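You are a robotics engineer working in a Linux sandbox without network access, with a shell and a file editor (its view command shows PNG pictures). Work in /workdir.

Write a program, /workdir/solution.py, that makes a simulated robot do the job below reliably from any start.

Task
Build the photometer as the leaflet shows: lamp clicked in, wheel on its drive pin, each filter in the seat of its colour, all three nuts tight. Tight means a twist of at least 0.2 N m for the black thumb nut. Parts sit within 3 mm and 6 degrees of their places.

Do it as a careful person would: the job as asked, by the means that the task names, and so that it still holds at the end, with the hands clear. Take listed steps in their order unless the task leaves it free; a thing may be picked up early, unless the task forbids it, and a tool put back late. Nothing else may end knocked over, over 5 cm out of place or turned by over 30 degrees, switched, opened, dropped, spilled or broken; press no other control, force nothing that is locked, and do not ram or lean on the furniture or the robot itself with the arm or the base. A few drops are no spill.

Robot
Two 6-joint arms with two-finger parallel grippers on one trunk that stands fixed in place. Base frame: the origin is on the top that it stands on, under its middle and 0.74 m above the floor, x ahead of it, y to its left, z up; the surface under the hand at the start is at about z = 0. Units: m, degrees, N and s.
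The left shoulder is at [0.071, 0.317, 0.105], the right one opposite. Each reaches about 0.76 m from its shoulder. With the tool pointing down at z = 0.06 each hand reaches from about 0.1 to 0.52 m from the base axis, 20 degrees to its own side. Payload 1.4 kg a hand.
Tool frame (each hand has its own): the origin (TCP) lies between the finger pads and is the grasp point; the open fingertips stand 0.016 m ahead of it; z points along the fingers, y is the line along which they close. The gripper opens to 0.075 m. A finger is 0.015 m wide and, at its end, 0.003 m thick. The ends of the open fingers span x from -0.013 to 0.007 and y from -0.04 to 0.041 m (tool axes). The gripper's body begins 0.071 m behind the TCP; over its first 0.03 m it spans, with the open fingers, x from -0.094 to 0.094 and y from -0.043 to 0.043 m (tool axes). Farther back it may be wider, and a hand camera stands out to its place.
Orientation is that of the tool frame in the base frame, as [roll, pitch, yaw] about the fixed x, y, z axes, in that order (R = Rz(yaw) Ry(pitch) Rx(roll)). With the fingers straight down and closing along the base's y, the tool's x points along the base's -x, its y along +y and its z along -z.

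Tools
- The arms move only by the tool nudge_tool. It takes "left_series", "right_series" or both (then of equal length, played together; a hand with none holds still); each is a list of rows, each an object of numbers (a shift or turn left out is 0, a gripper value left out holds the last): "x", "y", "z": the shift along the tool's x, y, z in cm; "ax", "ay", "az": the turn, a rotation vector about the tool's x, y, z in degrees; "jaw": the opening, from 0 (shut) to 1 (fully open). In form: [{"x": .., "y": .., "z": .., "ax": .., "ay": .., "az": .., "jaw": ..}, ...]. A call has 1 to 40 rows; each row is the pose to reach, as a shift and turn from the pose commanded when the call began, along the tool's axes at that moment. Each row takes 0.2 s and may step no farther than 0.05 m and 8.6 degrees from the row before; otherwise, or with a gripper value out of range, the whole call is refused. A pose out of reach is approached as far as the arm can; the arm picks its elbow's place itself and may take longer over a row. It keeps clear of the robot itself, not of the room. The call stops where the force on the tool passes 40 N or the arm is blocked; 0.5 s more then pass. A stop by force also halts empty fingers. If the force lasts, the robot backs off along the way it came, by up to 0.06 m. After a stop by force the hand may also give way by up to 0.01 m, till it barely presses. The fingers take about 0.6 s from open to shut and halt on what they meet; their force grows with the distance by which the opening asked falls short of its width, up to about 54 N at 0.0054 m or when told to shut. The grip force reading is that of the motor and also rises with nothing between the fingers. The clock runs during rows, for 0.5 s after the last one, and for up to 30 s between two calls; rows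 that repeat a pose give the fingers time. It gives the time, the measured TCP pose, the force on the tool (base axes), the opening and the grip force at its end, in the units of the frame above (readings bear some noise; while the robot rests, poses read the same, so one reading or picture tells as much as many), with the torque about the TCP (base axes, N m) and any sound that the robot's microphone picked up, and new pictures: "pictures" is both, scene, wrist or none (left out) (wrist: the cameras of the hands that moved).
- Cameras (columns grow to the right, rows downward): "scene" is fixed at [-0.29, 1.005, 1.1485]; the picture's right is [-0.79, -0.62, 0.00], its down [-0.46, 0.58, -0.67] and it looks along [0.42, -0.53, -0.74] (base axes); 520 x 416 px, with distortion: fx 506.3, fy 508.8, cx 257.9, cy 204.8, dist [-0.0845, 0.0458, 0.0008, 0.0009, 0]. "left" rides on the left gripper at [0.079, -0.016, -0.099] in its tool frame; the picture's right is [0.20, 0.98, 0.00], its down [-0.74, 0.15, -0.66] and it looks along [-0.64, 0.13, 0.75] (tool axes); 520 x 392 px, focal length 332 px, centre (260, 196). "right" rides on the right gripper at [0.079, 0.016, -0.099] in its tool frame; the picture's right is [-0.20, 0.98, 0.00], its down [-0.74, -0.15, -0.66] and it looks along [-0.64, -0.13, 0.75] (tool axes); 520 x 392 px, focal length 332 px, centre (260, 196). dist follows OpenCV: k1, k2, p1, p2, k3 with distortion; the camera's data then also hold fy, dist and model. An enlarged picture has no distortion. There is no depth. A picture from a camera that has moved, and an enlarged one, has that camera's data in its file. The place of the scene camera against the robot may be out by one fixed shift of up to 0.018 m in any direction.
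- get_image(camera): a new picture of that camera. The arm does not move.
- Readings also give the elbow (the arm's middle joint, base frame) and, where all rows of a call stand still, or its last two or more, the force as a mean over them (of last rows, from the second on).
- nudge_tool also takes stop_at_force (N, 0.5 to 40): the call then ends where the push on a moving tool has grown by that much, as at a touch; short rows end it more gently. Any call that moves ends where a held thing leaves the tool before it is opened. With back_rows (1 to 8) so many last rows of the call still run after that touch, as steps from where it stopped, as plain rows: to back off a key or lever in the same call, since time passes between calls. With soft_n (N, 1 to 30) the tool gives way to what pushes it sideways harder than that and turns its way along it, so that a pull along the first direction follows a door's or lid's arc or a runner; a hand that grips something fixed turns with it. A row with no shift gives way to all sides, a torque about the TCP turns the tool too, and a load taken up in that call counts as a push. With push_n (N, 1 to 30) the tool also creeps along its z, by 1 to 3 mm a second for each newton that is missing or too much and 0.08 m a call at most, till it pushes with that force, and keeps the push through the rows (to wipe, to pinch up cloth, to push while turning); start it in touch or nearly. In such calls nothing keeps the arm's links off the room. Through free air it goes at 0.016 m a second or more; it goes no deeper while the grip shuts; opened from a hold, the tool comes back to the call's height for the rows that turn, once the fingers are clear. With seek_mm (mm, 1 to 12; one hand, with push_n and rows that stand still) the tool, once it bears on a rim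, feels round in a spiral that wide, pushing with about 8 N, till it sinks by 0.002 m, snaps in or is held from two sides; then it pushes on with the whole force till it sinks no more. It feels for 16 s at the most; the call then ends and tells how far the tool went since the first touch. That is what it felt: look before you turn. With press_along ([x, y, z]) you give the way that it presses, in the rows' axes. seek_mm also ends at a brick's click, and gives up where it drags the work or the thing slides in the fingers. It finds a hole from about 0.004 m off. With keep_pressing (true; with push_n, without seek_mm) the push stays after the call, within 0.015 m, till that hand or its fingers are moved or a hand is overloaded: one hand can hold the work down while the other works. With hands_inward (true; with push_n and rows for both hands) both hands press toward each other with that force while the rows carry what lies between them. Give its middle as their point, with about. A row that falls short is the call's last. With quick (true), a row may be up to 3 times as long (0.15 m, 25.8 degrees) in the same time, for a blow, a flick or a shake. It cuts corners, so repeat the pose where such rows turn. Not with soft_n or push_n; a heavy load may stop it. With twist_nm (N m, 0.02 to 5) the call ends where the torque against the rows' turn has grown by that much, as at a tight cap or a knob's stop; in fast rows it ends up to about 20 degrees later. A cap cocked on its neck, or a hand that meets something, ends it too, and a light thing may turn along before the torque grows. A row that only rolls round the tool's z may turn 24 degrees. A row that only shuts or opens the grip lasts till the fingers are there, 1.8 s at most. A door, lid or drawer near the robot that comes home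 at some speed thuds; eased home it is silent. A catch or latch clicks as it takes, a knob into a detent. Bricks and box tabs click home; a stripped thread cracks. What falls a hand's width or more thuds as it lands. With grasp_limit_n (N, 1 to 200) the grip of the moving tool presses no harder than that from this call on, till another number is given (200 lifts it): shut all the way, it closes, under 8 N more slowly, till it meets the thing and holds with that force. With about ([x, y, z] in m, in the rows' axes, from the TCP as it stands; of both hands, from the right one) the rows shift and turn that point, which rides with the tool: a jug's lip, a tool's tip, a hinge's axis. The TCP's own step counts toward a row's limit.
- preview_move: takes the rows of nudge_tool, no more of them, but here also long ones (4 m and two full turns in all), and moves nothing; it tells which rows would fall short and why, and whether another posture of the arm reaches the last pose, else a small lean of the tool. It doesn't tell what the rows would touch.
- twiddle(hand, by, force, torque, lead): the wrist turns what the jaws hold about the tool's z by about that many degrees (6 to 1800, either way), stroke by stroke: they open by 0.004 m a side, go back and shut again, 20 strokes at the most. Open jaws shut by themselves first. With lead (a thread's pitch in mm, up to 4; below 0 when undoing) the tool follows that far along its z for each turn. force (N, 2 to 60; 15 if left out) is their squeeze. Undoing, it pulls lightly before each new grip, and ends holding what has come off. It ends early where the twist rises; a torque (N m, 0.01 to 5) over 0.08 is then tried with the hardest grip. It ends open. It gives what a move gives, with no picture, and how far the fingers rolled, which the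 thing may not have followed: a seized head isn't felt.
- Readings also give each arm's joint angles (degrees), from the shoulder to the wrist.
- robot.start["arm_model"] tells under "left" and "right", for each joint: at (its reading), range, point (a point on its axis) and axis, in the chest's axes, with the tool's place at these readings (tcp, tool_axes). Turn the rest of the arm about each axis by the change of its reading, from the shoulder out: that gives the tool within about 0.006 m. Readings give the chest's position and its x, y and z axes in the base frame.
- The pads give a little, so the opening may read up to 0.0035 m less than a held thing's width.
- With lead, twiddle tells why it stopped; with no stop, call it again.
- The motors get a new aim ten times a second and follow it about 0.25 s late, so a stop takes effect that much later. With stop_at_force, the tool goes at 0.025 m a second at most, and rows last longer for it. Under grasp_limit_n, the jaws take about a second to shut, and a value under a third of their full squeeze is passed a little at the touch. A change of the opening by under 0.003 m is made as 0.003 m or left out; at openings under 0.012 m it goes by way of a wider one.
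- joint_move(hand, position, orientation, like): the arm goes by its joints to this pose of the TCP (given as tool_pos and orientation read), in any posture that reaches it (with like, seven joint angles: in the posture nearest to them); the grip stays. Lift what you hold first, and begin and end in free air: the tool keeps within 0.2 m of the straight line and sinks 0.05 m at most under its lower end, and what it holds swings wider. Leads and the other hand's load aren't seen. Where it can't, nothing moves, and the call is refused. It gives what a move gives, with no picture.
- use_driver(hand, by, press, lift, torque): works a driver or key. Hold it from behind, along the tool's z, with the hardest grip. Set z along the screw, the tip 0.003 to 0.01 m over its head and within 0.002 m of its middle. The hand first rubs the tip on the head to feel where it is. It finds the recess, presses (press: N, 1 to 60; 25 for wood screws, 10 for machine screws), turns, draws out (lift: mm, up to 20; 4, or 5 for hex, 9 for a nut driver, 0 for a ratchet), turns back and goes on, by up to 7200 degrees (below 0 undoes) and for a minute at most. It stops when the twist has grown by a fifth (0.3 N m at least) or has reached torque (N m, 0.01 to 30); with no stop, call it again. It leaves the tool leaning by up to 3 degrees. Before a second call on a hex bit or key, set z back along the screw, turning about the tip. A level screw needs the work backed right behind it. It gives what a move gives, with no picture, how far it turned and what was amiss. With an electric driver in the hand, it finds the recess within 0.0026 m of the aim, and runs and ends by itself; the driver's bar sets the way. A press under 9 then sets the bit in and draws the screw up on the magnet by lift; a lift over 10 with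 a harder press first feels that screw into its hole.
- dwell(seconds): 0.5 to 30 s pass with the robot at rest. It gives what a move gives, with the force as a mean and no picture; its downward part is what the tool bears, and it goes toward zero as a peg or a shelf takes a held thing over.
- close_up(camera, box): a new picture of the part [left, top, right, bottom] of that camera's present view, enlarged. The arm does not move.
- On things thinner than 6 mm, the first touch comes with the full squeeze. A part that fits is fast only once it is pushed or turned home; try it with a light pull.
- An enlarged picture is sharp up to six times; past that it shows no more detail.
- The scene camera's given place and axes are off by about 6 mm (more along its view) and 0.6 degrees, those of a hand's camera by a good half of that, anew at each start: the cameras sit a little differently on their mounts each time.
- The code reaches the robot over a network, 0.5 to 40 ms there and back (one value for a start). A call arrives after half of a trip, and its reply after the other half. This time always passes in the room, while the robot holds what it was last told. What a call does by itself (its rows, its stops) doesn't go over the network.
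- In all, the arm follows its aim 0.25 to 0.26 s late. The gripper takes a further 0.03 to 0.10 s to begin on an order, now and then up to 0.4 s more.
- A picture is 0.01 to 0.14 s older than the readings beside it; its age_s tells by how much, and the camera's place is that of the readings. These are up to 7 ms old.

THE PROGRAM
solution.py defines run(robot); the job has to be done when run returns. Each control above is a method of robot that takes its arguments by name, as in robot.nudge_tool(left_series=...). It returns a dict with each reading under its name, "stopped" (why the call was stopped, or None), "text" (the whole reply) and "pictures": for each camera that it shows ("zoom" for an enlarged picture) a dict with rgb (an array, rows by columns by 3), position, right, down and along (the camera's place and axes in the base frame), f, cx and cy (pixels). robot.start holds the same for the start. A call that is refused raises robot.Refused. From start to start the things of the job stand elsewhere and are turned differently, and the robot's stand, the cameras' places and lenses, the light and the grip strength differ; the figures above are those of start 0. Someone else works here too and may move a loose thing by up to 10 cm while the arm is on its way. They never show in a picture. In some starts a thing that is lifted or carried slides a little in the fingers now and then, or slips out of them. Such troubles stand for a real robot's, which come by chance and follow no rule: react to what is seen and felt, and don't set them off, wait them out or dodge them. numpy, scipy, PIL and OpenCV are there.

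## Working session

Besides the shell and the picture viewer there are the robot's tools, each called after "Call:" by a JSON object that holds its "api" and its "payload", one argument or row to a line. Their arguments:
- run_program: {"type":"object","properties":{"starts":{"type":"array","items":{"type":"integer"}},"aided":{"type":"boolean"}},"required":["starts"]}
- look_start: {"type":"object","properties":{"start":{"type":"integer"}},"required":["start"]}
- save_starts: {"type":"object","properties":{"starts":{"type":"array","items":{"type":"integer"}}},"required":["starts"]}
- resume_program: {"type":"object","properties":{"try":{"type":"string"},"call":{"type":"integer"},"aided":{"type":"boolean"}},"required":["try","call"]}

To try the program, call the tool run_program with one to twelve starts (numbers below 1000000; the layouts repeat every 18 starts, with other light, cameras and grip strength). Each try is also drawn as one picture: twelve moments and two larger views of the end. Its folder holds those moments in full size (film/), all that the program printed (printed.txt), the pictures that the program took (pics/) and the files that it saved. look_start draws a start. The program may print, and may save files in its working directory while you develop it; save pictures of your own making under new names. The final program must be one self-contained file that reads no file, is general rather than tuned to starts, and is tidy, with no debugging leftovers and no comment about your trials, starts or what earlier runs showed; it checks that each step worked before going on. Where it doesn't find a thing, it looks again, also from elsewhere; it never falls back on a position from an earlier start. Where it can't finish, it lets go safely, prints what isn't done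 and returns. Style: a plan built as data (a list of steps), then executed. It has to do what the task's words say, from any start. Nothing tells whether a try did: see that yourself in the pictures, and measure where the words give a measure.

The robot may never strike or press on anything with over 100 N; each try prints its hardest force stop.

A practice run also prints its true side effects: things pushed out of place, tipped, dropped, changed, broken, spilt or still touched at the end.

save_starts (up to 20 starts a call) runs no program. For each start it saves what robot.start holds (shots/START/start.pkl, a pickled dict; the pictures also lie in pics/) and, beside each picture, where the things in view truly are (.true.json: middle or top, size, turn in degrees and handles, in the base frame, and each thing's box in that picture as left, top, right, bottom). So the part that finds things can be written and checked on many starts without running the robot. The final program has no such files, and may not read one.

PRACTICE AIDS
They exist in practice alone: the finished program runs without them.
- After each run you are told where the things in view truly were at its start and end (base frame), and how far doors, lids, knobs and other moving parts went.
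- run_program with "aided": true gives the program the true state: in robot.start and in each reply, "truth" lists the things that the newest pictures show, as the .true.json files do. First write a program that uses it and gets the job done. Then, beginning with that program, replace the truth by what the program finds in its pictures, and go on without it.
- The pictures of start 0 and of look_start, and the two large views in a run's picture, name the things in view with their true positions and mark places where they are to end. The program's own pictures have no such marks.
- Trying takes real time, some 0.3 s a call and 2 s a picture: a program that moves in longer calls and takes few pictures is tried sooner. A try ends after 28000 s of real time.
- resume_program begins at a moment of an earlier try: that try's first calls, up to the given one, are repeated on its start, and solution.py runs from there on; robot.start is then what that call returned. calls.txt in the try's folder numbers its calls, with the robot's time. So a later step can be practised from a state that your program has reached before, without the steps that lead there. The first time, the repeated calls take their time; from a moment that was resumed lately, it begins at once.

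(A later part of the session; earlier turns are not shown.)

```bash
cd /workdir/dev/src; cat 00_head.py 10_geometry.py 20_things.py
```

```text
"""Builds the photometer in the leaflet's order, guided by the two hand cameras.

Lengths are in millimetres, poses are 4 x 4 matrices, and angles are radians
unless they are written as constants times DEG.
"""
from contextlib import suppress
from dataclasses import dataclass, replace
from functools import cache, cached_property

import cv2
import numpy as np
from numpy.linalg import inv, norm
from scipy.ndimage import grey_closing
from scipy.optimize import least_squares
from scipy.sparse import csr_matrix, vstack
from scipy.spatial import ConvexHull
from scipy.spatial.transform import Rotation

cv2.setNumThreads(1)
DEG = np.pi / 180


# ------------------------------------------------------------------ geometry

def turn(axis, angle):
    """Pose(s) turned about axis 0, 1 or 2."""
    angle = np.asarray(angle, float)
    i, j = (axis + 1) % 3, (axis + 2) % 3
    pose = np.zeros(angle.shape + (4, 4)) + np.eye(4)
    pose[..., i, i] = pose[..., j, j] = np.cos(angle)
    pose[..., j, i], pose[..., i, j] = np.sin(angle), -np.sin(angle)
    return pose


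def shift(x=0.0, y=0.0, z=0.0):
    """Pose(s) shifted without a turn."""
    place = np.stack(np.broadcast_arrays(x, y, z), -1)
    pose = np.zeros(place.shape[:-1] + (4, 4)) + np.eye(4)
    pose[..., :3, 3] = place
    return pose


def twisted(twist):
    """The pose given by a shift and a rotation vector."""
    pose = shift(*twist[:3])
    pose[:3, :3] = Rotation.from_rotvec(twist[3:]).as_matrix()
    return pose


def twist_of(pose):
    """Shift and rotation vector of one pose or of a row of poses."""
    return np.concatenate([pose[..., :3, 3], Rotation.from_matrix(pose[..., :3, :3]).as_rotvec()], -1)


def carried(pose, points):
    """Points taken from the frame of the pose(s) into the parent frame."""
    return points @ np.swapaxes(pose[..., :3, :3], -1, -2) + pose[..., None, :3, 3]


def yaw_of(pose):
    return np.arctan2(pose[..., 1, 0], pose[..., 0, 0])


def lean_of(pose):
    return np.arccos(np.clip(pose[..., 2, 2], -1, 1))


def levelled(pose):
    return shift(*pose[:3, 3]) @ turn(2, yaw_of(pose))


def wrapped(angle, period=2 * np.pi):
    return (angle + period / 2) % period - period / 2


def circle(radius, z, count, at=(0, 0)):
    angle = np.arange(count) * 2 * np.pi / count
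    return np.c_[at[0] + radius * np.cos(angle), at[1] + radius * np.sin(angle), np.full(count, z)]


class Shape:
    """A thing's visible edges and its solid pieces, in its own frame."""

    def __init__(self):
        self.edges = np.zeros((0, 3, 3))  # point, direction, and the side it is seen from
        self.walls, self.drums, self.blocks = [], [], []

    def rim(self, radius, z, facing=0, at=(0, 0)):
        """A level circle; facing 1 keeps only the half toward the eye, -1 the other half."""
        count = int(np.clip(5 * radius, 20, 100))
        out = circle(1, 0, count)
        return self._add(circle(radius, z, count, at), np.cross([0, 0, 1], out), facing * out)

    def underside(self, *radii, z=0):
        """Level circles that show only from below."""
        for radius in radii:
            out = circle(1, 0, int(np.clip(5 * radius, 20, 100)))
            self._add(radius * out + (0, 0, z), np.cross([0, 0, 1], out), (0, 0, -1))
        return self

    def line(self, start, end, facing=(0, 0, 0), step=4):
        span = np.subtract(end, start)
        count = max(3, int(norm(span) / step))
        return self._add(start + np.outer((np.arange(count) + 0.5) / count, span), span / norm(span), facing)

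    def wall(self, radius, low, high, at=(0, 0)):
        """The two outlines of an upright cylinder."""
        self.walls.append((np.array(at), radius, np.linspace(low, high, int(4 + (high - low) / 3))))
        return self

    def drum(self, radius, low, high, at=(0, 0)):
        """A solid upright cylinder."""
        self.drums.append((np.array(at), radius, low, high))
        return self

    def block(self, corners):
        """A convex solid."""
        self.blocks.append(np.unique(ConvexHull(corners).equations.round(6), axis=0))
        return self

    def box(self, xs, ys, zs):
        return self.block([(x, y, z) for x in xs for y in ys for z in zs])

    def _add(self, *columns):
        self.edges = np.concatenate([self.edges, np.stack(np.broadcast_arrays(*columns), 1)])
        return self

    @cached_property
    def points(self):
        """Points all over the shape."""
        return np.vstack([self.edges[::3, 0]] + [circle(radius, z, 10, at) for at, radius, low, high in self.drums
                                                 for z in np.linspace(low, high, 2 + int((high - low) / 20))])

    def outline(self, eye):
        """Points and directions of the edges that face the eye and are not hidden by the shape."""
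        point, direction, facing = self.edges.transpose(1, 0, 2)
        sight = (eye - point) / norm(eye - point, axis=1, keepdims=True)
        seen = (facing * sight).sum(1) >= 0.08 * norm(facing, axis=1)
        points, directions = [point[seen]], [direction[seen]]
        for at, radius, heights in self.walls:
            away = eye[:2] - at
            for side in (-1, 1):
                angle = np.arctan2(away[1], away[0]) + side * np.arccos(radius / max(radius, norm(away)))
                points.append(circle(0, 0, len(heights), at + radius * np.array([np.cos(angle), np.sin(angle)])))
                points[-1][:, 2] = heights
                directions.append(np.tile([0, 0, 1.0], (len(heights), 1)))
        points, directions = np.vstack(points), np.vstack(directions)
        seen = ~self.hides(points, eye, -0.3)
        return points[seen], directions[seen]

    def hides(self, points, eye, margin):
        """Which points have a solid, grown by the margin, between them and the eye."""
        hidden = np.zeros(len(points), bool)
        ray = eye - points + 1e-9
        for at, radius, low, high in self.drums:
            ends = (np.array([[low - margin], [high + margin]]) - points[:, 2]) / ray[:, 2]
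            enter, leave = np.clip(np.sort(ends, 0), 0, 1)
            start = points[:, :2] - at
            nearest = np.clip(-(start * ray[:, :2]).sum(1) / (ray[:, :2] ** 2).sum(1), enter, leave)
            hidden |= (leave > enter) & (norm(start + nearest[:, None] * ray[:, :2], axis=1) < radius + margin)
        for planes in self.blocks:
            rate = ray @ planes[:, :3].T
            crossing = (margin - points @ planes[:, :3].T - planes[:, 3]) / rate
            enter = np.where(rate < 0, crossing, 0).max(1).clip(0)
            hidden |= np.where(rate > 0, crossing, 1).min(1).clip(max=1) > enter
        return hidden

    def distance(self, points):
        """How far each point is, at least, from the solids; below zero inside."""
        gaps = [np.maximum(norm(points[..., :2] - at, axis=-1) - radius,
                           np.maximum(low - points[..., 2], points[..., 2] - high))
                for at, radius, low, high in self.drums]
        gaps += [(points @ planes[:, :3].T + planes[:, 3]).max(-1) for planes in self.blocks]
        return np.min(gaps, 0)


# -------------------------------------------------------------------- things

SPINDLE, STUD, DRIVE_PIN = (-30, 0), (18, 0), (-30, -22.5)  # on the base
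POSTS = ((18, 66), (18, -66))
SEAT_COLOURS = ("red", "orange", "yellow", "green", "teal", "blue", "purple", "white")
SEATS = {colour: tuple(at[:2]) for colour, at in zip(SEAT_COLOURS, circle(48, 0, 8))}  # on the wheel
COLOURS = {  # the ranges of hue, of saturation and of brightness against the table
    "red": ((-8, 9), (0.3, 1), (0.4, 9)), "orange": ((17, 31), (0.3, 1), (0.5, 9)),
    "yellow": ((46, 60), (0.3, 1), (0.6, 9)), "green": ((105, 140), (0.25, 1), (0.3, 9)),
    "teal": ((168, 192), (0.25, 1), (0.4, 9)), "blue": ((226, 245), (0.3, 1), (0.4, 9)),
    "purple": ((272, 298), (0.25, 1), (0.35, 9)), "navy": ((209, 222), (0.35, 1), (0.4, 9)),
    "brass": ((34, 50), (0.3, 1), (0.4, 9)), "lamp": ((46, 80), (0.15, 0.65), (0.7, 9)),
    "brown": ((8, 30), (0.4, 1), (0.3, 9)), "pale": ((0, 360), (0, 0.15), (0.7, 9)), "metal": ((0, 360), (0, 0.55), (0, 9)),
    "white": ((0, 360), (0, 0.1), (1.05, 9)), "steel": ((0, 360), (0, 0.3), (0.7, 9)),
    "black": ((0, 360), (0, 0.35), (0, 0.6)), "mirror": ((0, 360), (0, 0.55), (0.7, 9))}


@dataclass(eq=False)
class Kind:
    """What one sort of thing looks like. Its frame lies at the middle of its foot."""
    name: str
    shape: Shape
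    radius: float
    height: float
    rings: list = ()  # (radius, height) of the circles that catch the eye from above
    patches: list = ()  # (colour, points of that colour)
    grip: tuple = ()  # its width where it is gripped, and the fingertips' height above its foot
    ring_at: tuple = (0, 0)
    period: float = 0.0  # the turn after which it looks the same again; 0 if it is round
    flanks: list = ()  # (colour, points of that colour) on its sides and underneath

    @property
    def middle(self):
        return shift(z=self.height / 2)

    @property
    def flip(self):
        return self.middle @ turn(0, np.pi) @ inv(self.middle)

    @property
    def steepest(self):
        """The tilt of the hand beyond which the top of a tall part hides its foot from the camera."""
        return (18 if self.height > 30 else 90) * DEG

    @cached_property
    def reach(self):
        """How far it reaches from its middle."""
        return norm(self.shape.points - self.middle[:3, 3], axis=1).max()

    def colours(self, eye):
        """(colour, points of that colour) as far as they show to an eye."""
        return [(colour, points[~self.shape.hides(points, eye, -0.3)]) for colour, points in (*self.patches, *self.flanks)]


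def flank(colour, *rings):
    return colour, np.vstack([circle(radius, z, 12) for radius, z in rings])


def base_kind():
    shape = Shape().block([(x * (110 - inset), y * (85 - inset), z) for x in (-1, 1) for y in (-1, 1)
                           for z, inset in ((0, 0), (28, 0), (31.8, 4))])
    for side in (-1, 1):
        shape.line((80.05 + 19.95 * side, -54, 32.2), (80.05 + 19.95 * side, 54, 32.2))
        shape.line((61, 55 * side, 32.2), (99, 55 * side, 32.2))
        for y in (48.65, 19.74, 14.52):
            shape.line((70, y * side, 32.2), (90, y * side, 32.2))
        for y in (-34, 0, 34):
            shape.line((80.12 + 15.32 * side, y - 10, 32.2), (80.12 + 15.32 * side, y + 10, 32.2))
        shape.line((109.6 * side, -75, 30.4), (109.6 * side, 75, 30.4), (-side, 0, 0))
        shape.line((-100, 84.6 * side, 30.4), (100, 84.6 * side, 30.4), (0, -side, 0))
    for at, low, top in ((SPINDLE, 56, 88), (POSTS[0], 32, 100), (POSTS[1], 32, 100)):
        shape.wall(4, low + 2, top - 18, at).rim(3, top, -1, at).drum(4, low, top - 1, at)
    shape.rim(28, 56, at=SPINDLE).drum(28, 53, 56, SPINDLE).rim(19.85, 32, 1, SPINDLE).drum(20, 32, 53, SPINDLE)
    shape.rim(4, 38, -1, STUD).rim(4.85, 32, 1, STUD).drum(5, 32, 37, STUD)
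    frame = [(x, y, 32) for x in (62.4, 97.7) for y in (-40, -17, 17, 40)] + [(80, 52, 32), (80, -52, 32)]
    top = [(x, y, 32) for x in (-95, -70, 45) for y in (-70, -45, 45, 70)]
    return Kind("base", shape, 140, 100, [(28, 56)], [("navy", np.array(frame)), ("white", np.array(top))],
                ring_at=SPINDLE, period=360 * DEG)


def wheel_kind():
    shape = Shape().rim(66, 4, -1).rim(66, 0, 1).drum(66, 0, 4).rim(15, 20).rim(4.55, 20).drum(15, 4, 20)
    shape.rim(5.25, 4.2, at=(0, -22.5))
    patches = [("black", circle(60, 4, 16)[1::2])]
    for colour, at in SEATS.items():
        shape.rim(13.9, 9, -1, at).rim(13.9, 4, 1, at).rim(10.9, 9, at=at).drum(13.9, 4, 9, at)
        patches.append((colour, circle(12.4, 9, 8, at)))
    return Kind("wheel", shape, 66, 20, [(66, 3)], patches, (30, 8), period=360 * DEG)


def bridge_kind():
    shape = Shape().box((-19, 19), (-80, 80), (0, 8)).rim(18.6, 24).rim(16.07, 24).drum(18.6, 8, 24)
    for side in (-1, 1):
        for z, facing in ((8, -side), (0, side)):
            shape.line((19 * side, -77, z), (19 * side, 77, z), (facing, 0, 0))
            shape.line((-17, 80 * side, z), (17, 80 * side, z), (0, facing, 0))
        shape.rim(4.95, 8, at=(0, 66 * side))
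    plate = [(x, y, 8) for x in (-12, 12) for y in (-72, -55, -40, 40, 55, 72)]
    return Kind("bridge", shape, 82, 24, [(18.6, 24), (16, 24)], [("navy", np.array(plate))], (37.2, 12),
                period=180 * DEG)


def filter_kind(colour):
    shape = Shape().rim(10, 15.4).rim(6.94, 16).rim(10, 1.1, 1).wall(10, 2, 14).drum(10, 1.1, 15.4)
    shape.underside(8.7, 6.4).underside(10, z=1.1)
    return Kind(colour + " filter", shape, 10, 16, [(10, 15.4)], [(colour, circle(8.4, 16, 12))], (20, 7.5),
                flanks=[flank(colour.replace("white", "pale"), (7.5, 0), (10, 5), (10, 11))])


BASE, WHEEL, BRIDGE = base_kind(), wheel_kind(), bridge_kind()
FILTERS = {colour: filter_kind(colour) for colour in SEAT_COLOURS}
PLUG = Kind("lamp plug",
            Shape().rim(5, 16.2).rim(9, 14.8).rim(9, 0, 1).underside(9, 6.4).wall(9, 1, 13).drum(9, 0, 14.8),
            9, 16, [(9, 14.8), (5, 16.2)], [("lamp", circle(2.5, 16.2, 6)), ("brass", circle(7.3, 16, 10))], (18, 4),
            flanks=[flank("brass", (7.5, 0), (9, 4), (9, 11))])
DIFFUSER = Kind("diffuser",
                Shape().rim(13, 13).rim(13, 0, 1).underside(13, 10.5).wall(13, 1, 12).drum(13, 0, 13),
                13, 14, [(13, 13)], [("white", np.vstack([circle(10, 13.5, 8), circle(4, 14, 4)]))], (26, 3.5),
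                flanks=[flank("pale", (11.7, 0), (13, 4), (13, 9))])
NUT = Kind("thumb nut",
           Shape().rim(7.25, 16).rim(4.35, 16).rim(13.4, 14.6, -1).rim(13.4, 5, 1).underside(7.8, 4.35)
           .underside(13.4, z=5).wall(7.8, 0.5, 3.5).drum(13.3, 5, 14.6).drum(7.2, 0, 16),
           13.5, 16, [(13.3, 14.6), (7.2, 16)], [("black", circle(10, 16, 10)), ("brass", circle(5.8, 16, 8))], (27, 4.5),
           flanks=[flank("black", (11, 5), (13.3, 8), (13.3, 12)), flank("brass", (6, 0), (7.8, 2))])
SPACER = Kind("spacer",
              Shape().rim(9, 48).rim(5.66, 48).rim(9, 0, 1).underside(9, 5.66).wall(9, 2, 46).drum(9, 0, 48),
              9, 48, [(9, 48), (5, 48)], [("steel", circle(7.3, 48, 8)), ("black", circle(1.5, 48, 4))], (18, 32),
              flanks=[flank("metal", (7.3, 0), (9, 12), (9, 36))])
VIAL = Kind("vial",
            Shape().rim(15.7, 52.1).rim(14.5, 29.85, 1).rim(14.5, 1.8, 1).underside(14.5, z=1.8).underside(16, z=36.5)
            .wall(14.5, 3, 28).wall(16, 38, 50).drum(14.5, 0, 37).drum(15.6, 37, 52.1),
            16, 53, [(15.7, 52.1)], [("white", np.vstack([circle(12, 53, 8), circle(5, 53, 4)]))], (32, 37),
            flanks=[flank("brown", (8, 0), (14.5, 9), (14.5, 22)), flank("pale", (16, 45))])
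HOOD = Kind("hood",
            Shape().rim(12, 62.3).rim(23, 60, -1).rim(21, 62, 1).rim(23, 0, 1).underside(23, 20.5).wall(23, 2, 58).drum(23, 0, 60),
            23, 62, [(23, 60), (12, 62.3)], [("black", circle(17, 62, 12)), ("mirror", circle(6, 62.3, 6))], (46, 42),
            flanks=[flank("black", (7, 0), (23, 15), (23, 45))])
POLE = Kind("camera pole", Shape().drum(52, 0, 50).drum(42, 0, 110).drum(35, 0, 200, (-25, 0)).drum(45, 0, 500, (-65, 0)),
            110, 500)
SHOULDER = Kind("shoulder", Shape().drum(55, 0, 140), 55, 140)
KEEP_OUT = Kind("room round the robot's body", Shape().drum(115, 0, 300), 115, 300)
OTHER_ARM = Kind("other arm", Shape().drum(70, 0, 420), 70, 420)
PILLAR = Kind("backdrop", Shape().drum(40, 0, 90).drum(40, 0, 280, (25, 0)), 65, 280)

FINGER = np.array([  # along the tool's z: how far back a finger reaches in x, and its thickness
    (-71, -94, 28), (-54, -94, 23), (-47, -72, 20), (-40, -60, 17), (-27, -45, 12), (-13, -31, 7), (3, -17, 4.5),
    (16.3, -5, 2.5)])


def hand_shape(opening):
    """The fingers and what else of the hand its camera sees, in the tool's frame."""
    shape = Shape().box((-94, 12), (-70, 70), (-140, -58))
    for side in (-1, 1):
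        for sections in (FINGER[5:], FINGER[3:6], FINGER[1:4]):
            shape.block([(x, side * (opening / 2 + y), z) for z, back, thickness in sections
                         for x in (7.5, back) for y in (0, thickness)])
    return shape


def hand_points(opening, side):
    """Points all over the hand, in the tool's frame."""
    points = []
    for z in (16.3, 12, 8, 3, -2, -8, -13, -20, -27, -34, -40, -47, -54):
        back, thickness = (np.interp(z, FINGER[:, 0], column) for column in FINGER.T[1:])
        points += [(x, sign * (opening / 2 + y), z) for x in np.linspace(back, 7, 4 if z > 0 else 6 if z > -30 else 8)
                   for y in (0, thickness) for sign in (-1, 1)]
    points += [(x, y, z) for x in np.linspace(-94, 10, 8) for y in np.linspace(-43, 43, 7) for z in (-71, -101)]
    camera = np.array([84, -16 if side == "left" else 16, -103])
    points += [camera + (x, y, z) for x in (-15, 15) for y in (-15, 0, 15) for z in (-15, 15)]
    return np.vstack([points, np.linspace(camera, (-10, 0, -140), 6)]
                     + [circle(36, z, 8, (-44, 0)) for z in (-140, -180)])


def open_fingers():
    """The outline of the fully open fingers against the table, in the tool's frame."""
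    shape = Shape()
    outside = np.array([(6.29, 39.94, 15.56), (7.36, 44.14, -12.74), (8.29, 54.49, -40)])
    inside = np.array([(5.94, 37.5, 16.2), (-4.9, 37.5, 16.51), (-16.81, 37.5, 3.38), (-28.68, 37.5, -14)])
    for corners in (outside, inside, outside * [1, -1, 1], inside * [1, -1, 1]):
        for start, end in zip(corners, corners[1:]):
            shape.line(start, end, step=1.5)
    return shape


@dataclass(eq=False)
class Thing:
    kind: Kind
    pose: np.ndarray
    lost: bool = False  # it is no longer known to be at that pose
    tumbled: bool = False  # it may lie any way up

    @property
    def place(self):
        return self.pose[:3, 3]

    @property
    def middle(self):
        return (self.pose @ self.kind.middle)[:3, 3]

    @property
    def upright(self):
        return lean_of(self.pose) < 4 * DEG

    @property
    def solid(self):
        return self.kind.shape, self.pose

    @property
    def points(self):
        return carried(self.pose, self.kind.shape.points)

    def distance(self, points):
        return self.kind.shape.distance(carried(inv(self.pose), points))


def joined(things, frame):
    """One shape for all these upright things, in the given frame."""
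    whole = Shape()
    for thing in things:
        shape, pose = thing.kind.shape, inv(frame) @ thing.pose
        spin, side, rise = pose[:2, :2], pose[:2, 3], pose[2, 3]
        whole.edges = np.concatenate([whole.edges, shape.edges @ pose[:3, :3].T + np.outer([1, 0, 0], pose[:3, 3])])
        whole.walls += [(spin @ at + side, radius, heights + rise) for at, radius, heights in shape.walls]
        whole.drums += [(spin @ at + side, radius, low + rise, high + rise) for at, radius, low, high in shape.drums]
        whole.blocks += [planes @ inv(pose) for planes in shape.blocks]
    return whole
```

```bash
cd /workdir/dev/src; cat 40_arm.py 45_moves.py
```

```text
# ---------------------------------------------------------------------- arms

JOINT_LOW = np.array([-140, -85, 24, -88, -85, -118]) * DEG
JOINT_HIGH = np.array([140, 115, 172, 88, 85, 118]) * DEG
FULL_OPENING = 75.0


class Chain:
    """The arm as a turntable, three parallel joints and a wrist that swings and rolls."""

    def __init__(self, model, chest):
        points, axes = 1000 * (np.array(model["point"]) + chest), np.array(model["axis"])
        wrist = points[5] + axes[5] * np.dot(points[6] - points[5], axes[5])
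        forearm = points[4] - points[3]
        self.axis = points[0, :2]
        self.shoulder = norm((points[1] - points[0])[:2]), points[1, 2]
        self.links = norm([points[3] - points[1], forearm, wrist - points[4]], axis=1)
        self.bend = (model["at"][1] + model["at"][3]) * DEG - np.arctan2(norm(forearm[:2]), forearm[2])
        self.tip = np.array(model["tool_axes"]) @ (1000 * (np.array(model["tcp"]) + chest) - wrist)

    def pitches(self, joints):
        return np.cumsum(joints[..., 1:4], -1) - [0, self.bend, 0]

    def pose(self, joints):
        pitch = self.pitches(joints)
        wrist = shift(self.shoulder[0] + np.sin(pitch) @ self.links, 0, self.shoulder[1] + np.cos(pitch) @ self.links)
        return (shift(*self.axis) @ turn(2, joints[..., 0]) @ wrist @ turn(1, pitch[..., 2])
                @ turn(0, joints[..., 4]) @ turn(2, joints[..., 5]) @ shift(*self.tip))

    def joints(self, pose):
        """Joint angles for the pose(s); out of reach, the elbow comes out straight."""
        upper, fore, hand = self.links
        wrist = (pose @ shift(*-self.tip))[..., :3, 3] - [*self.axis, self.shoulder[1]]
        bearing = np.arctan2(wrist[..., 1], wrist[..., 0])
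        local = turn(2, -bearing) @ pose
        pitch = np.arctan2(local[..., 0, 2], local[..., 2, 2]) % (2 * np.pi)
        out = norm(wrist[..., :2], axis=-1) - self.shoulder[0] - hand * np.sin(pitch)
        up = wrist[..., 2] - hand * np.cos(pitch)
        elbow = np.arccos(np.clip((out ** 2 + up ** 2 - upper ** 2 - fore ** 2) / (2 * upper * fore), -1, 1))
        lean = np.arctan2(out, up) - np.arctan2(fore * np.sin(elbow), upper + fore * np.cos(elbow))
        return np.stack([bearing, lean, elbow + self.bend, pitch - lean - elbow - self.bend,
                         -np.arcsin(np.clip(local[..., 1, 2], -1, 1)),
                         np.arctan2(local[..., 1, 0], local[..., 1, 1])], -1)


def pose_read(reply, side):
    pose = shift(*np.multiply(reply[side + "_tool_pos"], 1000))
    pose[:3, :3] = Rotation.from_euler("xyz", reply[side + "_orientation"], degrees=True).as_matrix()
    return pose


def camera_read(data):
    pose = shift(*np.multiply(data["position"], 1000))
    pose[:3, :3] = Rotation.from_matrix(np.c_[data["right"], data["down"], data["along"]]).as_matrix()
    return pose


class Calibration:
    """Where an arm's tool and camera truly are: its stand, its joints' zeros and its camera all sit a little off."""
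    SPREAD = np.array([(3, 3, 3, DEG, DEG, DEG),
                       (0.3 * DEG, DEG, 1.5 * DEG, 3 * DEG, 3 * DEG, 3 * DEG),
                       (2.5, 2.5, 3, 0.35 * DEG, 0.35 * DEG, 0.35 * DEG)])

    def __init__(self, start, side):
        self.chain = Chain(start["arm_model"][side], start["chest position"])
        self.given_camera = inv(pose_read(start, side)) @ camera_read(start["pictures"][side])
        self.base_views, self.finger_view = [], None
        self.set(np.zeros(18))

    def set(self, errors):
        self.errors = errors
        stand, self.zeros, camera = errors.reshape(3, 6) * self.SPREAD
        self.stand = shift(*self.chain.axis) @ twisted(stand) @ shift(*-self.chain.axis)
        self.camera = self.given_camera @ twisted(camera)

    def tool(self, joints):
        return self.stand @ self.chain.pose(joints + self.zeros)

    def joints(self, tool):
        return self.chain.joints(inv(self.stand) @ tool) - self.zeros

    @staticmethod
    def weights(found, shift_noise, turn_noise):
        """Turns the twist by which a fitted pose is missed into a multiple of its noise."""
        noise = np.diag(np.repeat([shift_noise, turn_noise * DEG], 3) ** 2)
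        return inv(np.linalg.cholesky(noise + 9 * inv(found.certainty + 1e-3 * np.eye(6))))

    def add_fingers(self, pictures):
        """The fingers are the one dark thing that stays in place while the hand moves."""
        bright = dict(pictures[0].data, rgb=np.sort([picture.data["rgb"] for picture in pictures], 0)[-2])
        found = fit(open_fingers(), np.eye(4), slack(3, 0.5), [Picture(bright, self.given_camera)])
        if found.good(0.6):
            self.finger_view = inv(self.given_camera) @ found.pose, self.weights(found, 0.2, 0.2)

    def add_base(self, joints, eye, found):
        self.base_views.append((joints, inv(eye) @ found.pose, self.weights(found, 0.6, 0.15)))

    def misfit(self, base):
        """How badly the views so far agree with the errors as they are set, and with the base at that pose."""
        misses = [np.zeros(0)]
        if self.finger_view:
            misses.append(self.finger_view[1] @ twist_of(self.camera @ self.finger_view[0]))
        if self.base_views:
            joints, seen, weights = map(np.array, zip(*self.base_views))
            twists = twist_of(inv(base) @ self.tool(joints) @ self.camera @ seen)
            misses.append(np.einsum("nij,nj->ni", weights, twists).ravel())
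        misses = np.concatenate(misses)
        return np.r_[self.errors, misses / (1 + (misses / 3) ** 2) ** 0.25]


def calibrate(calibrations, base):
    """Solves for all arms' errors together with the pose of the base, which it returns."""
    def misfit(values):
        for calibration, errors in zip(calibrations, values[3:].reshape(-1, 18)):
            calibration.set(errors)
        return np.concatenate([calibration.misfit(placed(values)) for calibration in calibrations])

    def placed(values):
        return base @ shift(*values[:2]) @ turn(2, values[2] * DEG)

    best = least_squares(misfit, np.r_[0, 0, 0, np.ravel([each.errors for each in calibrations])], method="lm",
                         x_scale=1.0, xtol=1e-4, ftol=1e-5).x
    misfit(best)
    return placed(best)


DEPTH = 400  # how far ahead of the robot the hands go on their way from one place to another
WAYS = (  # how far a way rises at its ends, and how far it tucks the arm in and unrolls the wrist between them
    (0, 0, 0), (30, 0, 0), (60, 0, 0), (40, 0.3, 0), (60, 0.6, 0), (60, 1, 0), (60, 1, 1))


class Trouble(Exception):
    """Something went wrong that another attempt may mend."""


class Stuck(Exception):
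    """The job cannot go on."""


def clearance(points, things):
    """For each row of points, how far each point is from the table and the things, up to 40."""
    gaps = np.minimum(points[..., 2], 40)
    for thing in things:
        offset = points - thing.place
        near = (offset[..., 2] < thing.kind.height + 40) & (norm(offset[..., :2], axis=-1) < thing.kind.radius + 40)
        if near.any():
            gaps[near] = np.minimum(gaps[near], thing.distance(points[near]))
    return gaps


def joint_room(joints):
    """How far the joint that is nearest to a limit is from it."""
    return np.minimum(joints - JOINT_LOW, JOINT_HIGH - joints).min(-1)


class Arm:
    """One arm: its moves between true poses, its fingers and its camera."""
    TUCKED = np.array([-10, 75, 80, 0]) * DEG  # the four middle joints with the hand high up

    def __init__(self, robot, side):
        self.robot, self.side, self.reply = robot, side, robot.start
        self.calibration = Calibration(robot.start, side)
        self.chain = self.calibration.chain
        self.aim = pose_read(self.reply, side)  # what the last order comes to in free air, as it would be read
        self.neighbour = Thing(OTHER_ARM, shift(*self.chain.axis * (1, -1)))
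        self.grey, self.snapped = None, False
        self.held = None  # a thing with its pose in the tool's frame
        self.jolts = 0  # how often it has been stopped since it last took a thing
        self.caution = 1.0  # the share of the usual margins that it keeps

    @property
    def joints(self):
        return self.chain.joints(pose_read(self.reply, self.side))

    @property
    def tool(self):
        return self.calibration.tool(self.joints)

    @property
    def opening(self):
        return 1000 * self.reply[self.side + "_opening"]

    @property
    def aimed(self):
        return self.calibration.tool(self.chain.joints(self.aim))

    @property
    def push(self):
        return self.reply[self.side + "_wrist_force"][2]

    @property
    def twist(self):
        return self.reply[self.side + "_ft_torque"][2]

    @property
    def grips(self):
        """Whether the fingers are as far apart as the held part is wide."""
        return abs(self.opening - self.held.kind.grip[0] + 1.5) < 3.5

    def check_grip(self):
        if not self.grips:
            raise Trouble(f"the fingers do not hold the {self.held.kind.name}")

    def posture(self, *degrees):
        """Joint angles, given for the right arm and mirrored for the left."""
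        return np.multiply(degrees, DEG) * ([-1, 1, 1, 1, -1, -1] if self.side == "left" else 1)

    def play(self, joints, opening=None, touching=False, **options):
        """Runs one row for each set of joint angles.

        In free air the rows start from where the arm is, which takes up its lag; in touch, from the last order.
        """
        origin = self.aim if touching else pose_read(self.reply, self.side)
        lead = self.between(self.chain.joints(origin), joints[0], 46)[:-1]
        poses = self.chain.pose(np.array([*lead, *joints]))
        for first in range(0, len(poses), 40):
            twists = twist_of(inv(origin) @ poses[first:first + 40]) / [10, 10, 10, DEG, DEG, DEG]
            rows = [dict(zip(("x", "y", "z", "ax", "ay", "az"), row)) for row in twists.tolist()]
            if opening is not None:
                widths = np.pad(np.broadcast_to(opening, len(joints)), (len(lead), 0), "edge")
                for row, width in zip(rows, widths[first:]):
                    row["jaw"] = float(np.clip(width / FULL_OPENING, 0, 1))
            self.reply = self.robot.nudge_tool(**{self.side + "_series": rows}, **options)
            origin = self.aim = poses[first:first + 40][-1]
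            self.snapped |= "snap" in self.reply["text"]
            if self.reply["stopped"] or "out of reach" in self.reply["text"]:
                origin = self.aim = pose_read(self.reply, self.side)
            if self.reply["stopped"]:
                if self.held and "left the tool" in self.reply["stopped"]:
                    raise Trouble(f"the {self.held.kind.name} slipped out")
                return False
        return True

    def paced(self, joints, stride):
        """Rows along a path of joint angles, none longer than the stride."""
        poses = self.chain.pose(joints)
        steps = twist_of(inv(poses[:-1]) @ poses[1:])
        length = np.cumsum([0, *np.maximum(norm(steps[:, :3], axis=1) / stride, norm(steps[:, 3:], axis=1) / (8 * DEG))])
        marks = np.linspace(0, length[-1], int(length[-1]) + 2)[1:]
        return list(np.column_stack([np.interp(marks, length, angles) for angles in joints.T]))

    def between(self, start, end, stride):
        return self.paced(np.linspace(start, end, 25), stride)

    def line(self, start, end, stride):
        """Joint angles that take the tool along a straight line."""
        twist = twist_of(inv(start) @ end)
        count = int(max(norm(twist[:3]) / stride, norm(twist[3:]) / (6 * DEG))) + 1
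        return self.calibration.joints(np.array([start @ twisted(twist * (i + 1) / count) for i in range(count)]))

    def run(self, joints, opening=None):
        """Plays rows through free air."""
        if not self.play([*joints, joints[-1]], opening):
            self.jolts += 1
            raise Trouble(f"a move was stopped: {self.reply['stopped']}")
        if abs(self.joints - joints[-1]).max() > 12 * DEG:
            raise Trouble("a move fell short")

    def move(self, goal, stride=12):
        """A short straight move through free air."""
        joints = self.line(self.tool, goal, stride)
        if joint_room(joints).min() < -2 * DEG:
            raise Trouble("a pose is out of reach")
        self.run(joints)

    def settle(self, goal, tolerance=0.8, point=(0, 0, 12), tries=5):
        """Moves, and corrects for the lag, till a point that rides with the tool is where the goal has it."""
        for _ in range(tries):
            self.move(goal)
            miss = twist_of(inv(goal @ shift(*point)) @ self.tool @ shift(*point))
            if norm(miss[:3]) < tolerance and norm(miss[3:]) < 1.2 * DEG:
                break
        return norm(miss[:3])

    def rest(self):
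        """Waits till the joints have stopped creeping."""
        for _ in range(4):
            before = self.joints
            self.reply = self.robot.dwell(seconds=0.5)
            if abs(self.joints - before).max() < 0.15 * DEG:
                break

    def set_fingers(self, opening, **options):
        self.play([self.joints], opening, **options)

    def feel_for_hole(self):
        """Presses the held part lightly on the rim where it stands, and spirals round till it sinks."""
        self.play([self.joints] * 2, push_n=5, seek_mm=4, press_along=(-self.tool[2, :3]).tolist())
        self.aim = pose_read(self.reply, self.side)

    def gaps(self, tools, things, opening, with_held=True):
        """For each tool pose and each point of the hand, the room round it beyond what the arm's errors ask for."""
        points = hand_points(opening, self.side)
        if self.held and with_held:
            points = np.vstack([points, self.held.points])
        return (clearance(carried(tools, points), [*things, self.neighbour])
                - 0.06 * self.caution * norm(points - [0, 0, 12], axis=1))

    def raised(self, tool, height):
        """Joint angles for the tool that much higher, leaning outward as little as the wrist allows."""
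        place = tool[:3, 3]
        frame = shift(*place) @ turn(2, np.arctan2(*(place[:2] - self.chain.axis)[::-1]))
        joints = self.calibration.joints(shift(z=height) @ frame @ turn(1, -np.arange(0, 50, 2) * DEG) @ inv(frame) @ tool)
        return np.clip(joints[np.minimum(joint_room(joints), DEG).argmax()], JOINT_LOW, JOINT_HIGH)

    def ways(self, goal):
        """The corners of ever higher ways to these joint angles, and then of detours."""
        start, random = self.joints, np.random.default_rng(0)
        for height, tuck, unroll in WAYS:
            up = np.array([self.raised(tool, height) for tool in self.calibration.tool(np.array([start, goal]))])
            high = up + np.c_[[0, 0], tuck * (self.TUCKED - up[:, 1:5]), -unroll * up[:, 5]]
            yield [start, *[up[0]] * (height > 0), *list(high) * (tuck > 0), *[up[1]] * (height > 0), goal]
        for _ in range(60):
            via = high.mean(0) + random.normal(size=6) * (30, 12, 15, 12, 20, 50) * DEG
            yield [start, up[0], via.clip(JOINT_LOW, JOINT_HIGH), up[1], goal]

    def travel(self, goal, things, opening=None):
        """Goes to these joint angles by the lowest way that keeps clear of the things."""
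        width, ways = max(self.opening, opening or 0), []
        wanted = min(15, self.gaps(self.calibration.tool(np.array([self.joints, goal])), things, width).min() - 1)
        for corners in self.ways(goal):
            dense = sum((self.between(a, b, 10) for a, b in zip(corners, corners[1:])), [])
            ways.append((self.gaps(self.calibration.tool(np.array(dense)), things, width).min(), corners))
            gap, corners = max(ways, key=lambda way: way[0])
            if gap >= (min(0, wanted) if len(ways) == len(WAYS) else wanted):
                break
        if gap < min(0, wanted):
            raise Trouble("no way is clear")
        self.run(sum((self.between(a, b, 45) + [b] for a, b in zip(corners, corners[1:])), []), opening)

    def convey(self, goal, things):
        """Carries the held part to a pose: level, away from the backdrop, and as low as the things on the way allow."""
        grip, start = inv(self.held.pose), self.tool @ self.held.pose
        corners = [self.raised(pose @ grip, 0) for pose in (shift(min(0, DEPTH - start[0, 3])) @ start, goal)]
        joints = [self.joints, *self.between(self.joints, corners[0], 10), *self.between(*corners, 10), corners[1]]
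        parts = self.calibration.tool(np.array(joints)) @ self.held.pose
        up = np.einsum("nij,nj->ni", parts[:, :3, :3], np.linspace(start[2, :3], goal[2, :3], len(parts)))
        parts[:, :3, :3] = Rotation.from_rotvec(np.cross(up, [0, 0, 1])).as_matrix() @ parts[:, :3, :3]
        parts[:, 0, 3] = np.minimum(parts[:, 0, 3], np.maximum(DEPTH, np.minimum.accumulate(parts[:, 0, 3])))
        parts[0], parts[-1] = start, goal
        lifts = 25 - carried(parts, self.held.kind.shape.points)[..., 2].min(1)
        lifts[[0, -1]] = np.maximum(lifts[[0, -1]], 0)
        apart = norm(parts[:, None, :2, 3] - parts[:, :2, 3], axis=2)
        movable = [thing for thing in things if thing.kind.height < 200]
        for _ in range(30):
            lifts = (parts[:, 2, 3] + lifts - apart).max(1) - parts[:, 2, 3]
            joints = np.array([self.raised(part @ grip, lift) for part, lift in zip(parts, lifts)])
            lacking = 14 - self.gaps(self.calibration.tool(joints), movable, self.opening).min(1)
            if lacking.max() < 0:
                break
            lifts += np.where(lacking < 0, 0, lacking + 2)
        gaps = self.gaps(self.calibration.tool(joints), things, self.opening).min(1)
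        blocked = lacking.max() > 5 or gaps.min() < min(0, gaps[0], gaps[-1]) - 3
        rise, descent = (np.array([self.raised(pose @ grip, z) for z in np.linspace(0, 30 if blocked else lift, 12)])
                         for pose, lift in ((start, lifts[0]), (goal, lifts[-1])))
        rows = [*self.paced(rise, 8), rise[-1]]
        if blocked:
            self.run(rows)
            self.travel(descent[-1], things)
        self.run(([] if blocked else [*rows, *self.paced(joints, 22), joints[-1]]) + self.paced(descent[::-1], 8))
        self.check_grip()

    def picture(self, data, joints=None, opening=None):
        tool = self.tool if joints is None else self.calibration.tool(joints)
        hand = hand_shape(self.opening if opening is None else opening)
        return Picture(data, tool @ self.calibration.camera, (hand, tool), self.grey)

    def look(self):
        return self.picture(self.robot.get_image(camera=self.side)["pictures"][self.side])

    def close_up(self, points):
        """An enlarged picture of the part of the view that holds the points."""
        view = self.picture(self.robot.start["pictures"][self.side])
        pixels = view.project(points)
        half = max(44, *(np.ptp(pixels, axis=0) / 2 + 12) * (1, 4 / 3)) * np.array([1, 0.75])
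        half = np.minimum(half, view.size / 2 - 1)
        middle = np.clip((pixels.min(0) + pixels.max(0)) / 2, half, view.size - half)
        box = np.r_[middle - half, middle + half].astype(int).tolist()
        return self.picture(self.robot.close_up(camera=self.side, box=box)["pictures"]["zoom"])

    def viewpoints(self, point, things, count):
        """Joint angles, as unlike each other as may be, from which the camera sees the point above the fingers."""
        bearing = np.arctan2(*(point[:2] - self.chain.axis)[::-1]) / DEG
        low, high = (bearing - 40, -25, 40, 40, -25, -112), (bearing + 40, 60, 140, 84, 25, 112)
        joints = np.random.default_rng(0).uniform(low, high, (30000, 6)) * DEG
        tools = self.calibration.tool(joints)
        sight = carried(inv(tools @ self.calibration.camera), point[None])[:, 0]
        across, down, away = sight[:, 0] / sight[:, 2], sight[:, 1] / sight[:, 2], sight[:, 2]
        fine = ((away > 0) & (abs(across) < 0.3) & (abs(down + 0.3) < 0.13) & (joint_room(joints) > 3 * DEG)
                & (tools[:, 2, 3] > 150) & (tools[:, 0, 3] < DEPTH + 20) & (tools[:, 2, 2] < -0.8))
        near = np.flatnonzero(fine)[np.argsort(away[fine])[:300]]
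        joints = joints[near[self.gaps(tools[near], things, FULL_OPENING).min(1) > 25][:150]] if len(near) else joints[:0]
        chosen = list(joints[:1])
        while 0 < len(chosen) < min(count, len(joints)):
            unlike = norm((joints[:, None] - chosen) * (2, 1, 1, 1, 2, 1), axis=2).min(1)
            chosen.append(joints[unlike.argmax()])
        return sorted(chosen, key=lambda each: each[5])
```

```bash
cd /workdir/dev/src; cat 50_plan.py 60_builder.py
```

```text
# ------------------------------------------------------------------ the plan

@dataclass(eq=False)
class Step:
    """One part and where it goes."""
    kind: Kind
    guide: Kind  # the piece of the photometer on which its place lies
    at: tuple  # where its foot comes to lie on the guide
    travel: float  # how far it slides down from the first touch
    stop: float = 0  # how far above its place it comes to rest before it is fastened
    fastening: str = ""  # "click" or "screw"
    ledge: float = 0  # how far above its place it may catch on the way down
    askew: float = 90 * DEG  # how far off its length the fingers may close, for the camera to see both its ends

    @property
    def sunk(self):
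        """The height above its place below which the part is surely in."""
        return self.stop + np.clip((self.travel - self.stop) / 3, 2.2, 4)


PLAN = [
    Step(PLUG, BASE, (*STUD, 32), 6, 4, "click"),
    Step(DIFFUSER, BASE, (*STUD, 37.3), 11),
    Step(WHEEL, BASE, (*SPINDLE, 56), 32),
    Step(NUT, WHEEL, (0, 0, 20), 12, 8.5, "screw"),
    *[Step(FILTERS[colour], WHEEL, (*at, 4), 5) for colour, at in SEATS.items()],
    *[Step(SPACER, BASE, (*at, 32), 68) for at in POSTS],
    Step(BRIDGE, BASE, (*STUD, 80), 20, ledge=6, askew=25 * DEG),
    *[Step(NUT, BASE, (*at, 88), 12, 8.5, "screw") for at in POSTS],
    Step(VIAL, BRIDGE, (0, 0, 8), 16),
    Step(HOOD, BRIDGE, (0, 0, 8), 53, ledge=16),
]


# --------------------------------------------------------------------- grips

TILTS = np.arange(-40, 41, 5) * DEG  # about the line along which the fingers close; above zero the camera rises
ALL_TILTS = np.arange(-180, 180, 5) * DEG
HEADINGS = np.arange(0, 360, 10) * DEG
STROKE = 35 * DEG  # how far the hand must be able to turn a nut to either side of its heading
PLAY = 8  # room between each finger and a part that it is about to take


def grip_poses(kind, tilts=TILTS):
    """The tool in the frame of a part that it holds, for each tilt and heading."""
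    poses = turn(0, np.pi) @ turn(1, tilts) @ shift(z=-12)
    lowest = carried(poses, np.array([(-5, 0, 16.3), (6.3, 0, 16.3)]))[..., 2].min(1)
    heights = np.where(abs(tilts) < 46 * DEG, kind.grip[1] - lowest, min(kind.grip[1] + 4, kind.height - 8))
    return turn(2, HEADINGS) @ (shift(z=heights) @ poses)[:, None]


def effort(arm, pose, grips, lift, opening, things, stroke=0.0):
    """For each tilt and heading of the grips, how awkward it is to hold a part at the pose and up to the lift above it."""
    moves = [(0, 0), (lift / 2, 0), (lift, 0)] + [(z, angle) for z in (0, 12) for angle in (-stroke, stroke) if stroke]
    tools = np.stack([shift(z=z) @ pose @ turn(2, angle) @ grips for z, angle in moves], -3)
    room = joint_room(arm.calibration.joints(tools)).min(-1) / DEG
    cost, able = np.full(room.shape, np.inf), (room > 1.5) & (tools[..., 0, 2, 2] < -0.5)
    upper = hand_points(opening, arm.side)[:, 2] < 0
    for tilt in np.flatnonzero(able.any(1)):
        gaps = arm.gaps(tools[tilt, able[tilt]], things, opening, with_held=False).min(1).clip(0)
        rated = 4 / room[tilt, able[tilt]] + 4 / (gaps.min(1) + 1) + 15 / (gaps[:, upper].min(1) + 1)
        cost[tilt, able[tilt]] = np.where(gaps.min(1) > 0.5, rated, np.inf)
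    return cost


@dataclass
class Carry:
    """How one arm takes a part from where it is to where it goes."""
    cost: float
    arm: Arm
    grip: np.ndarray  # the tool in the part's frame
    spin: float = None  # its turn about its own axis beyond that of its place; None if it is to be set down first


def best_carry(arm, kind, taking, putting):
    """The easiest carry, given the effort at both ends."""
    apart = HEADINGS[None] - HEADINGS[:, None]
    allowed = abs(wrapped(apart, kind.period)) < DEG if kind.period else np.ones(apart.shape, bool)
    cost = (taking[:, :, None] + putting[:, None, :] + np.where(allowed, 0, np.inf)
            + (TILTS[:, None, None] / (20 * DEG)) ** 2)
    tilt, first, second = np.unravel_index(cost.argmin(), cost.shape)
    return Carry(cost.min(), arm, grip_poses(kind)[tilt, first], apart[first, second])


# ---------------------------------------------------------- knowing the table

PARKED = (-50, -10, 75, 85, 0, 110)  # joint angles of the right arm, in degrees
SURVEY = ([(bearing, -10, 75, 85, 0, 110) for bearing in (-50, -20, 10, 40)]
          + [(bearing, -15, 85, 85, 10, -110) for bearing in (55, 20, -15, -50, -85)])
LOOKOUTS = [np.array([x, y, 10.0]) for x in (60, 210, 360, 510) for y in range(-700, 701, 200)]


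class Scout:
    """Keeps track of where everything is."""

    def __init__(self, robot):
        self.arms = [Arm(robot, side) for side in ("left", "right")]
        self.arm = self.arms[0]  # the one whose turn it is
        self.fixed = [Thing(POLE, np.eye(4))] + [Thing(SHOULDER, shift(*arm.chain.axis)) for arm in self.arms]
        self.built, self.loose = [], []
        self.misses = []  # things that were looked for in vain
        self.bare = None

    def room(self, without=None):
        return [thing for thing in self.fixed + self.built + self.loose if thing is not without]

    def pieces(self, *kinds):
        return [thing for thing in self.built if thing.kind in kinds]

    def piece(self, kind):
        return self.pieces(kind)[0]

    def target(self, step):
        return self.piece(step.guide).pose @ shift(*step.at)

    def park(self, arm):
        if abs(arm.joints - arm.posture(*PARKED)).max() > 10 * DEG:
            arm.travel(arm.posture(*PARKED), self.room())

    def take_turn(self, arm):
        if arm is not self.arm:
            self.park(self.arm)
        self.arm = arm

    def shoot(self, arm, stop):
        """(arm, joint angles, picture data) at these joint angles."""
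        self.take_turn(arm)
        arm.travel(stop, self.room(), FULL_OPENING)
        arm.rest()
        return arm, arm.joints, arm.look().data

    def survey(self, arm):
        """Takes pictures all round, and learns from them the camera's colours and place, and where the base is."""
        shots = [self.shoot(arm, arm.posture(*stop)) for stop in SURVEY]
        arm.grey = table_grey([arm.picture(data) for _, _, data in shots])
        pictures = [arm.picture(data, joints) for _, joints, data in shots]
        arm.calibration.add_fingers(pictures)
        for (_, joints, _), picture in zip(shots, pictures):
            found = find_base(picture)
            picture.forget()
            if found:
                arm.calibration.add_base(joints, picture.eye, found)
                self.built = [Thing(BASE, shift(*found.pose[:2, 3]) @ turn(2, yaw_of(found.pose)))]
        return shots

    def study_base(self, arm):
        """Calibrates the arm by looking at the base from all sides."""
        base, shots = self.piece(BASE), []
        for stop in arm.viewpoints(base.place + (0, 0, 45), self.room(), 6):
            with suppress(Trouble):
                shots.append(self.shoot(arm, stop))
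                picture = arm.picture(shots[-1][2])
                found = find_base(picture, guess=base.pose) or find_base(picture)
                if found:
                    arm.calibration.add_base(arm.joints, picture.eye, found)
                    self.calibrate()
        return shots

    def calibrate(self):
        base = self.piece(BASE)
        base.pose = calibrate([arm.calibration for arm in self.arms], base.pose)

    def get_bearings(self):
        """Finds the base, calibrates both arms on it, and finds the loose parts."""
        for arm in self.arms:
            if arm.tool[2, 3] < 150:
                arm.travel(np.r_[arm.joints[0], arm.TUCKED, 0], self.room())
        self.park(self.arms[1])
        shots = self.survey(self.arms[0]) + self.survey(self.arms[1])
        if not self.built:
            raise Trouble("the base is not in sight")
        self.calibrate()
        shots += self.study_base(self.arms[1]) + self.study_base(self.arms[0])
        pictures = [arm.picture(data, joints, FULL_OPENING) for arm, joints, data in shots]
        self.loose = [Thing(step.kind, self.piece(BASE).pose, lost=True) for step in PLAN]
        self.update(pictures)
        self.bare = bare_table(pictures)
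        self.fixed += backdrop(self.bare, self.loose)
        return True

    def follow(self, pose):
        """Notes that the base is seen at this pose; if it has clearly moved, all that is built moves with it."""
        base, pose = self.piece(BASE).pose, shift(*pose[:2, 3]) @ turn(2, yaw_of(pose))
        if norm(pose[:2, 3] - base[:2, 3]) > 4.5 or abs(yaw_of(inv(base) @ pose)) > 4 * DEG:
            for thing in self.built:
                thing.pose = pose @ inv(base) @ thing.pose

    def relocate(self):
        """Looks from several sides for the base with all that is built on it."""
        base = self.piece(BASE)
        whole = replace(BASE, shape=joined(self.built, base.pose), rings=[(66, 59)] if self.pieces(WHEEL) else BASE.rings)
        for picture in self.views(base.place + (0, 0, 45), 6):
            found = find_base(picture, whole, base.pose) or find_base(picture, whole)
            if found:
                self.follow(found.pose)
                break
        base.lost = False

    def missed(self, thing):
        """How often such a thing was looked for in vain at this place."""
        return sum(miss.kind is thing.kind and norm(miss.place - thing.place) < 10 for miss in self.misses)

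    def update(self, pictures):
        """Notes where the pictures show the parts that stand on the table or are lost."""
        open_ = [thing for thing in self.loose if thing.lost or not thing.tumbled
                 and any(picture.sees(thing.points).all() for picture in pictures)]
        found = find_things([thing.kind for thing in open_], pictures,
                            [thing for thing in self.room() if thing not in open_], lambda new: self.missed(new) < 3)
        pairs = [(norm(new.place - old.place), old, new) for old in open_ for new in found if old.kind is new.kind]
        for distance, old, new in sorted(pairs, key=lambda pair: pair[0]):
            if old in open_ and new in found and (old.lost or distance < 130):
                old.pose, old.lost = new.pose, old.tumbled
                open_.remove(old), found.remove(new)

    def measure(self, thing, picture, error, quality=0.45):
        """Corrects the pose of a loose part from a picture, and returns the fit."""
        others = [other.solid for other in self.known(thing.place, 150) if other is not thing]
        spin = error if thing.kind.period else 0.01
        spread = (slack((error, error, 2), (0.3, 0.3, spin)) if thing.upright
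                  else slack(error, (error, error, spin), thing.kind.middle))
        laid = fit(thing.kind.shape, thing.pose, spread, [picture], others, 1)
        if laid.good(quality):
            thing.pose = levelled(laid.pose) if thing.upright else laid.pose
        return laid

    def lose(self, thing):
        thing.lost = True
        self.misses.append(Thing(thing.kind, thing.pose))
        raise Trouble(f"the {thing.kind.name} is not where it was")

    def look_round(self, thing):
        """Makes sure that the part below the hand and its neighbours are still where they were."""
        picture = self.arm.look()
        if not self.measure(thing, picture, 5).good(0.45):
            self.lose(thing)
        if thing.kind in FILTERS.values() and not thing.tumbled and picture.likeness(thing.kind, thing.pose[None])[0] < 0.25:
            self.lose(thing)
        for other in self.loose:
            if other is not thing and norm(other.place - thing.place) < 130 and picture.shows(other.points).all():
                laid = self.measure(other, picture, 3)
                if laid.count > 40 and laid.quality < 0.3 and not self.missed(other):
                    self.lose(other)

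    def look_closely(self, thing):
        if not self.measure(thing, self.arm.close_up(thing.points), 1.5, 0.33).good(0.33):
            self.lose(thing)

    def views(self, point, count):
        """Brings a camera to one view of the point after the other."""
        arm = min(self.arms, key=lambda arm: norm(arm.chain.axis - point[:2]))
        for stop in arm.viewpoints(point, self.room(), count):
            with suppress(Trouble):
                yield arm.picture(self.shoot(arm, stop)[2])

    def known(self, point, radius):
        """The things that are known to be about that near to the point."""
        return [thing for thing in self.room()
                if not thing.lost and norm((thing.place - point)[:2]) < radius + thing.kind.radius / 2]

    def in_reach(self, point):
        return 120 < min(norm(point[:2] - arm.chain.axis) for arm in self.arms) < 600

    def examine(self, thing, lead, quality):
        """Looks closely from three sides whether a lost part lies about there. If so, notes how it lies."""
        kind, pictures, laid = thing.kind, [], Fit(lead.pose)
        for _ in self.views(lead.middle, 3):
            ball = Thing(kind, laid.pose).middle + (kind.reach + 12) * np.r_[np.eye(3), -np.eye(3)]
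            pictures.append(self.arm.close_up(ball))
            laid = recognised(kind, pictures, [lead.pose, laid.pose][:len(pictures)], self.known(lead.place, 200))
            if not laid.good(quality - 0.12, 12):
                break
        if laid.good(quality):
            thing.pose = laid.pose @ kind.flip if kind is SPACER and lean_of(laid.pose) > 100 * DEG else laid.pose
            thing.pose = levelled(thing.pose) if lean_of(thing.pose) < 6 * DEG else thing.pose
            thing.lost, thing.tumbled = False, not thing.upright or thing.place[2] > 12

    def leads(self, thing, step):
        """Where a lost part might be: in its place, where it was let go, round there, and all over the table."""
        kind, last = thing.kind, Thing(thing.kind, thing.pose)
        if thing.tumbled:
            if kind is step.kind and norm((self.target(step) - last.pose)[:2, 3]) < 60:
                yield shift(z=max(step.stop, step.ledge) / 2) @ self.target(step)
            yield last.pose
        below = np.r_[last.place[:2], min(last.place[2], 50) / 2]
        for point in [below, *sorted(LOOKOUTS, key=lambda point: norm(point - below))]:
            pictures = list(self.views(point, 2))
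            self.update(pictures)
            yield thing.pose
            hints = sum((glimpses(kind, picture, self.known(point, 600), 3, np.pi) for picture in pictures), [])
            yield from [pose for _, pose in sorted(hints, key=lambda hint: -hint[0])[:4]]

    def search(self, thing, step):
        """Follows up the leads till a lost part is found; in a second round a poorer likeness will do."""
        for quality in (0.5, 0.4):
            tried = []
            for lead in (Thing(thing.kind, pose) for pose in self.leads(thing, step)):
                if thing.lost and self.in_reach(lead.middle) and all(norm(lead.middle - other.middle) > 12 for other in tried):
                    tried.append(lead)
                    self.examine(thing, lead, quality)
                if not thing.lost:
                    return
        raise Stuck(f"the {thing.kind.name} is nowhere to be seen")
```

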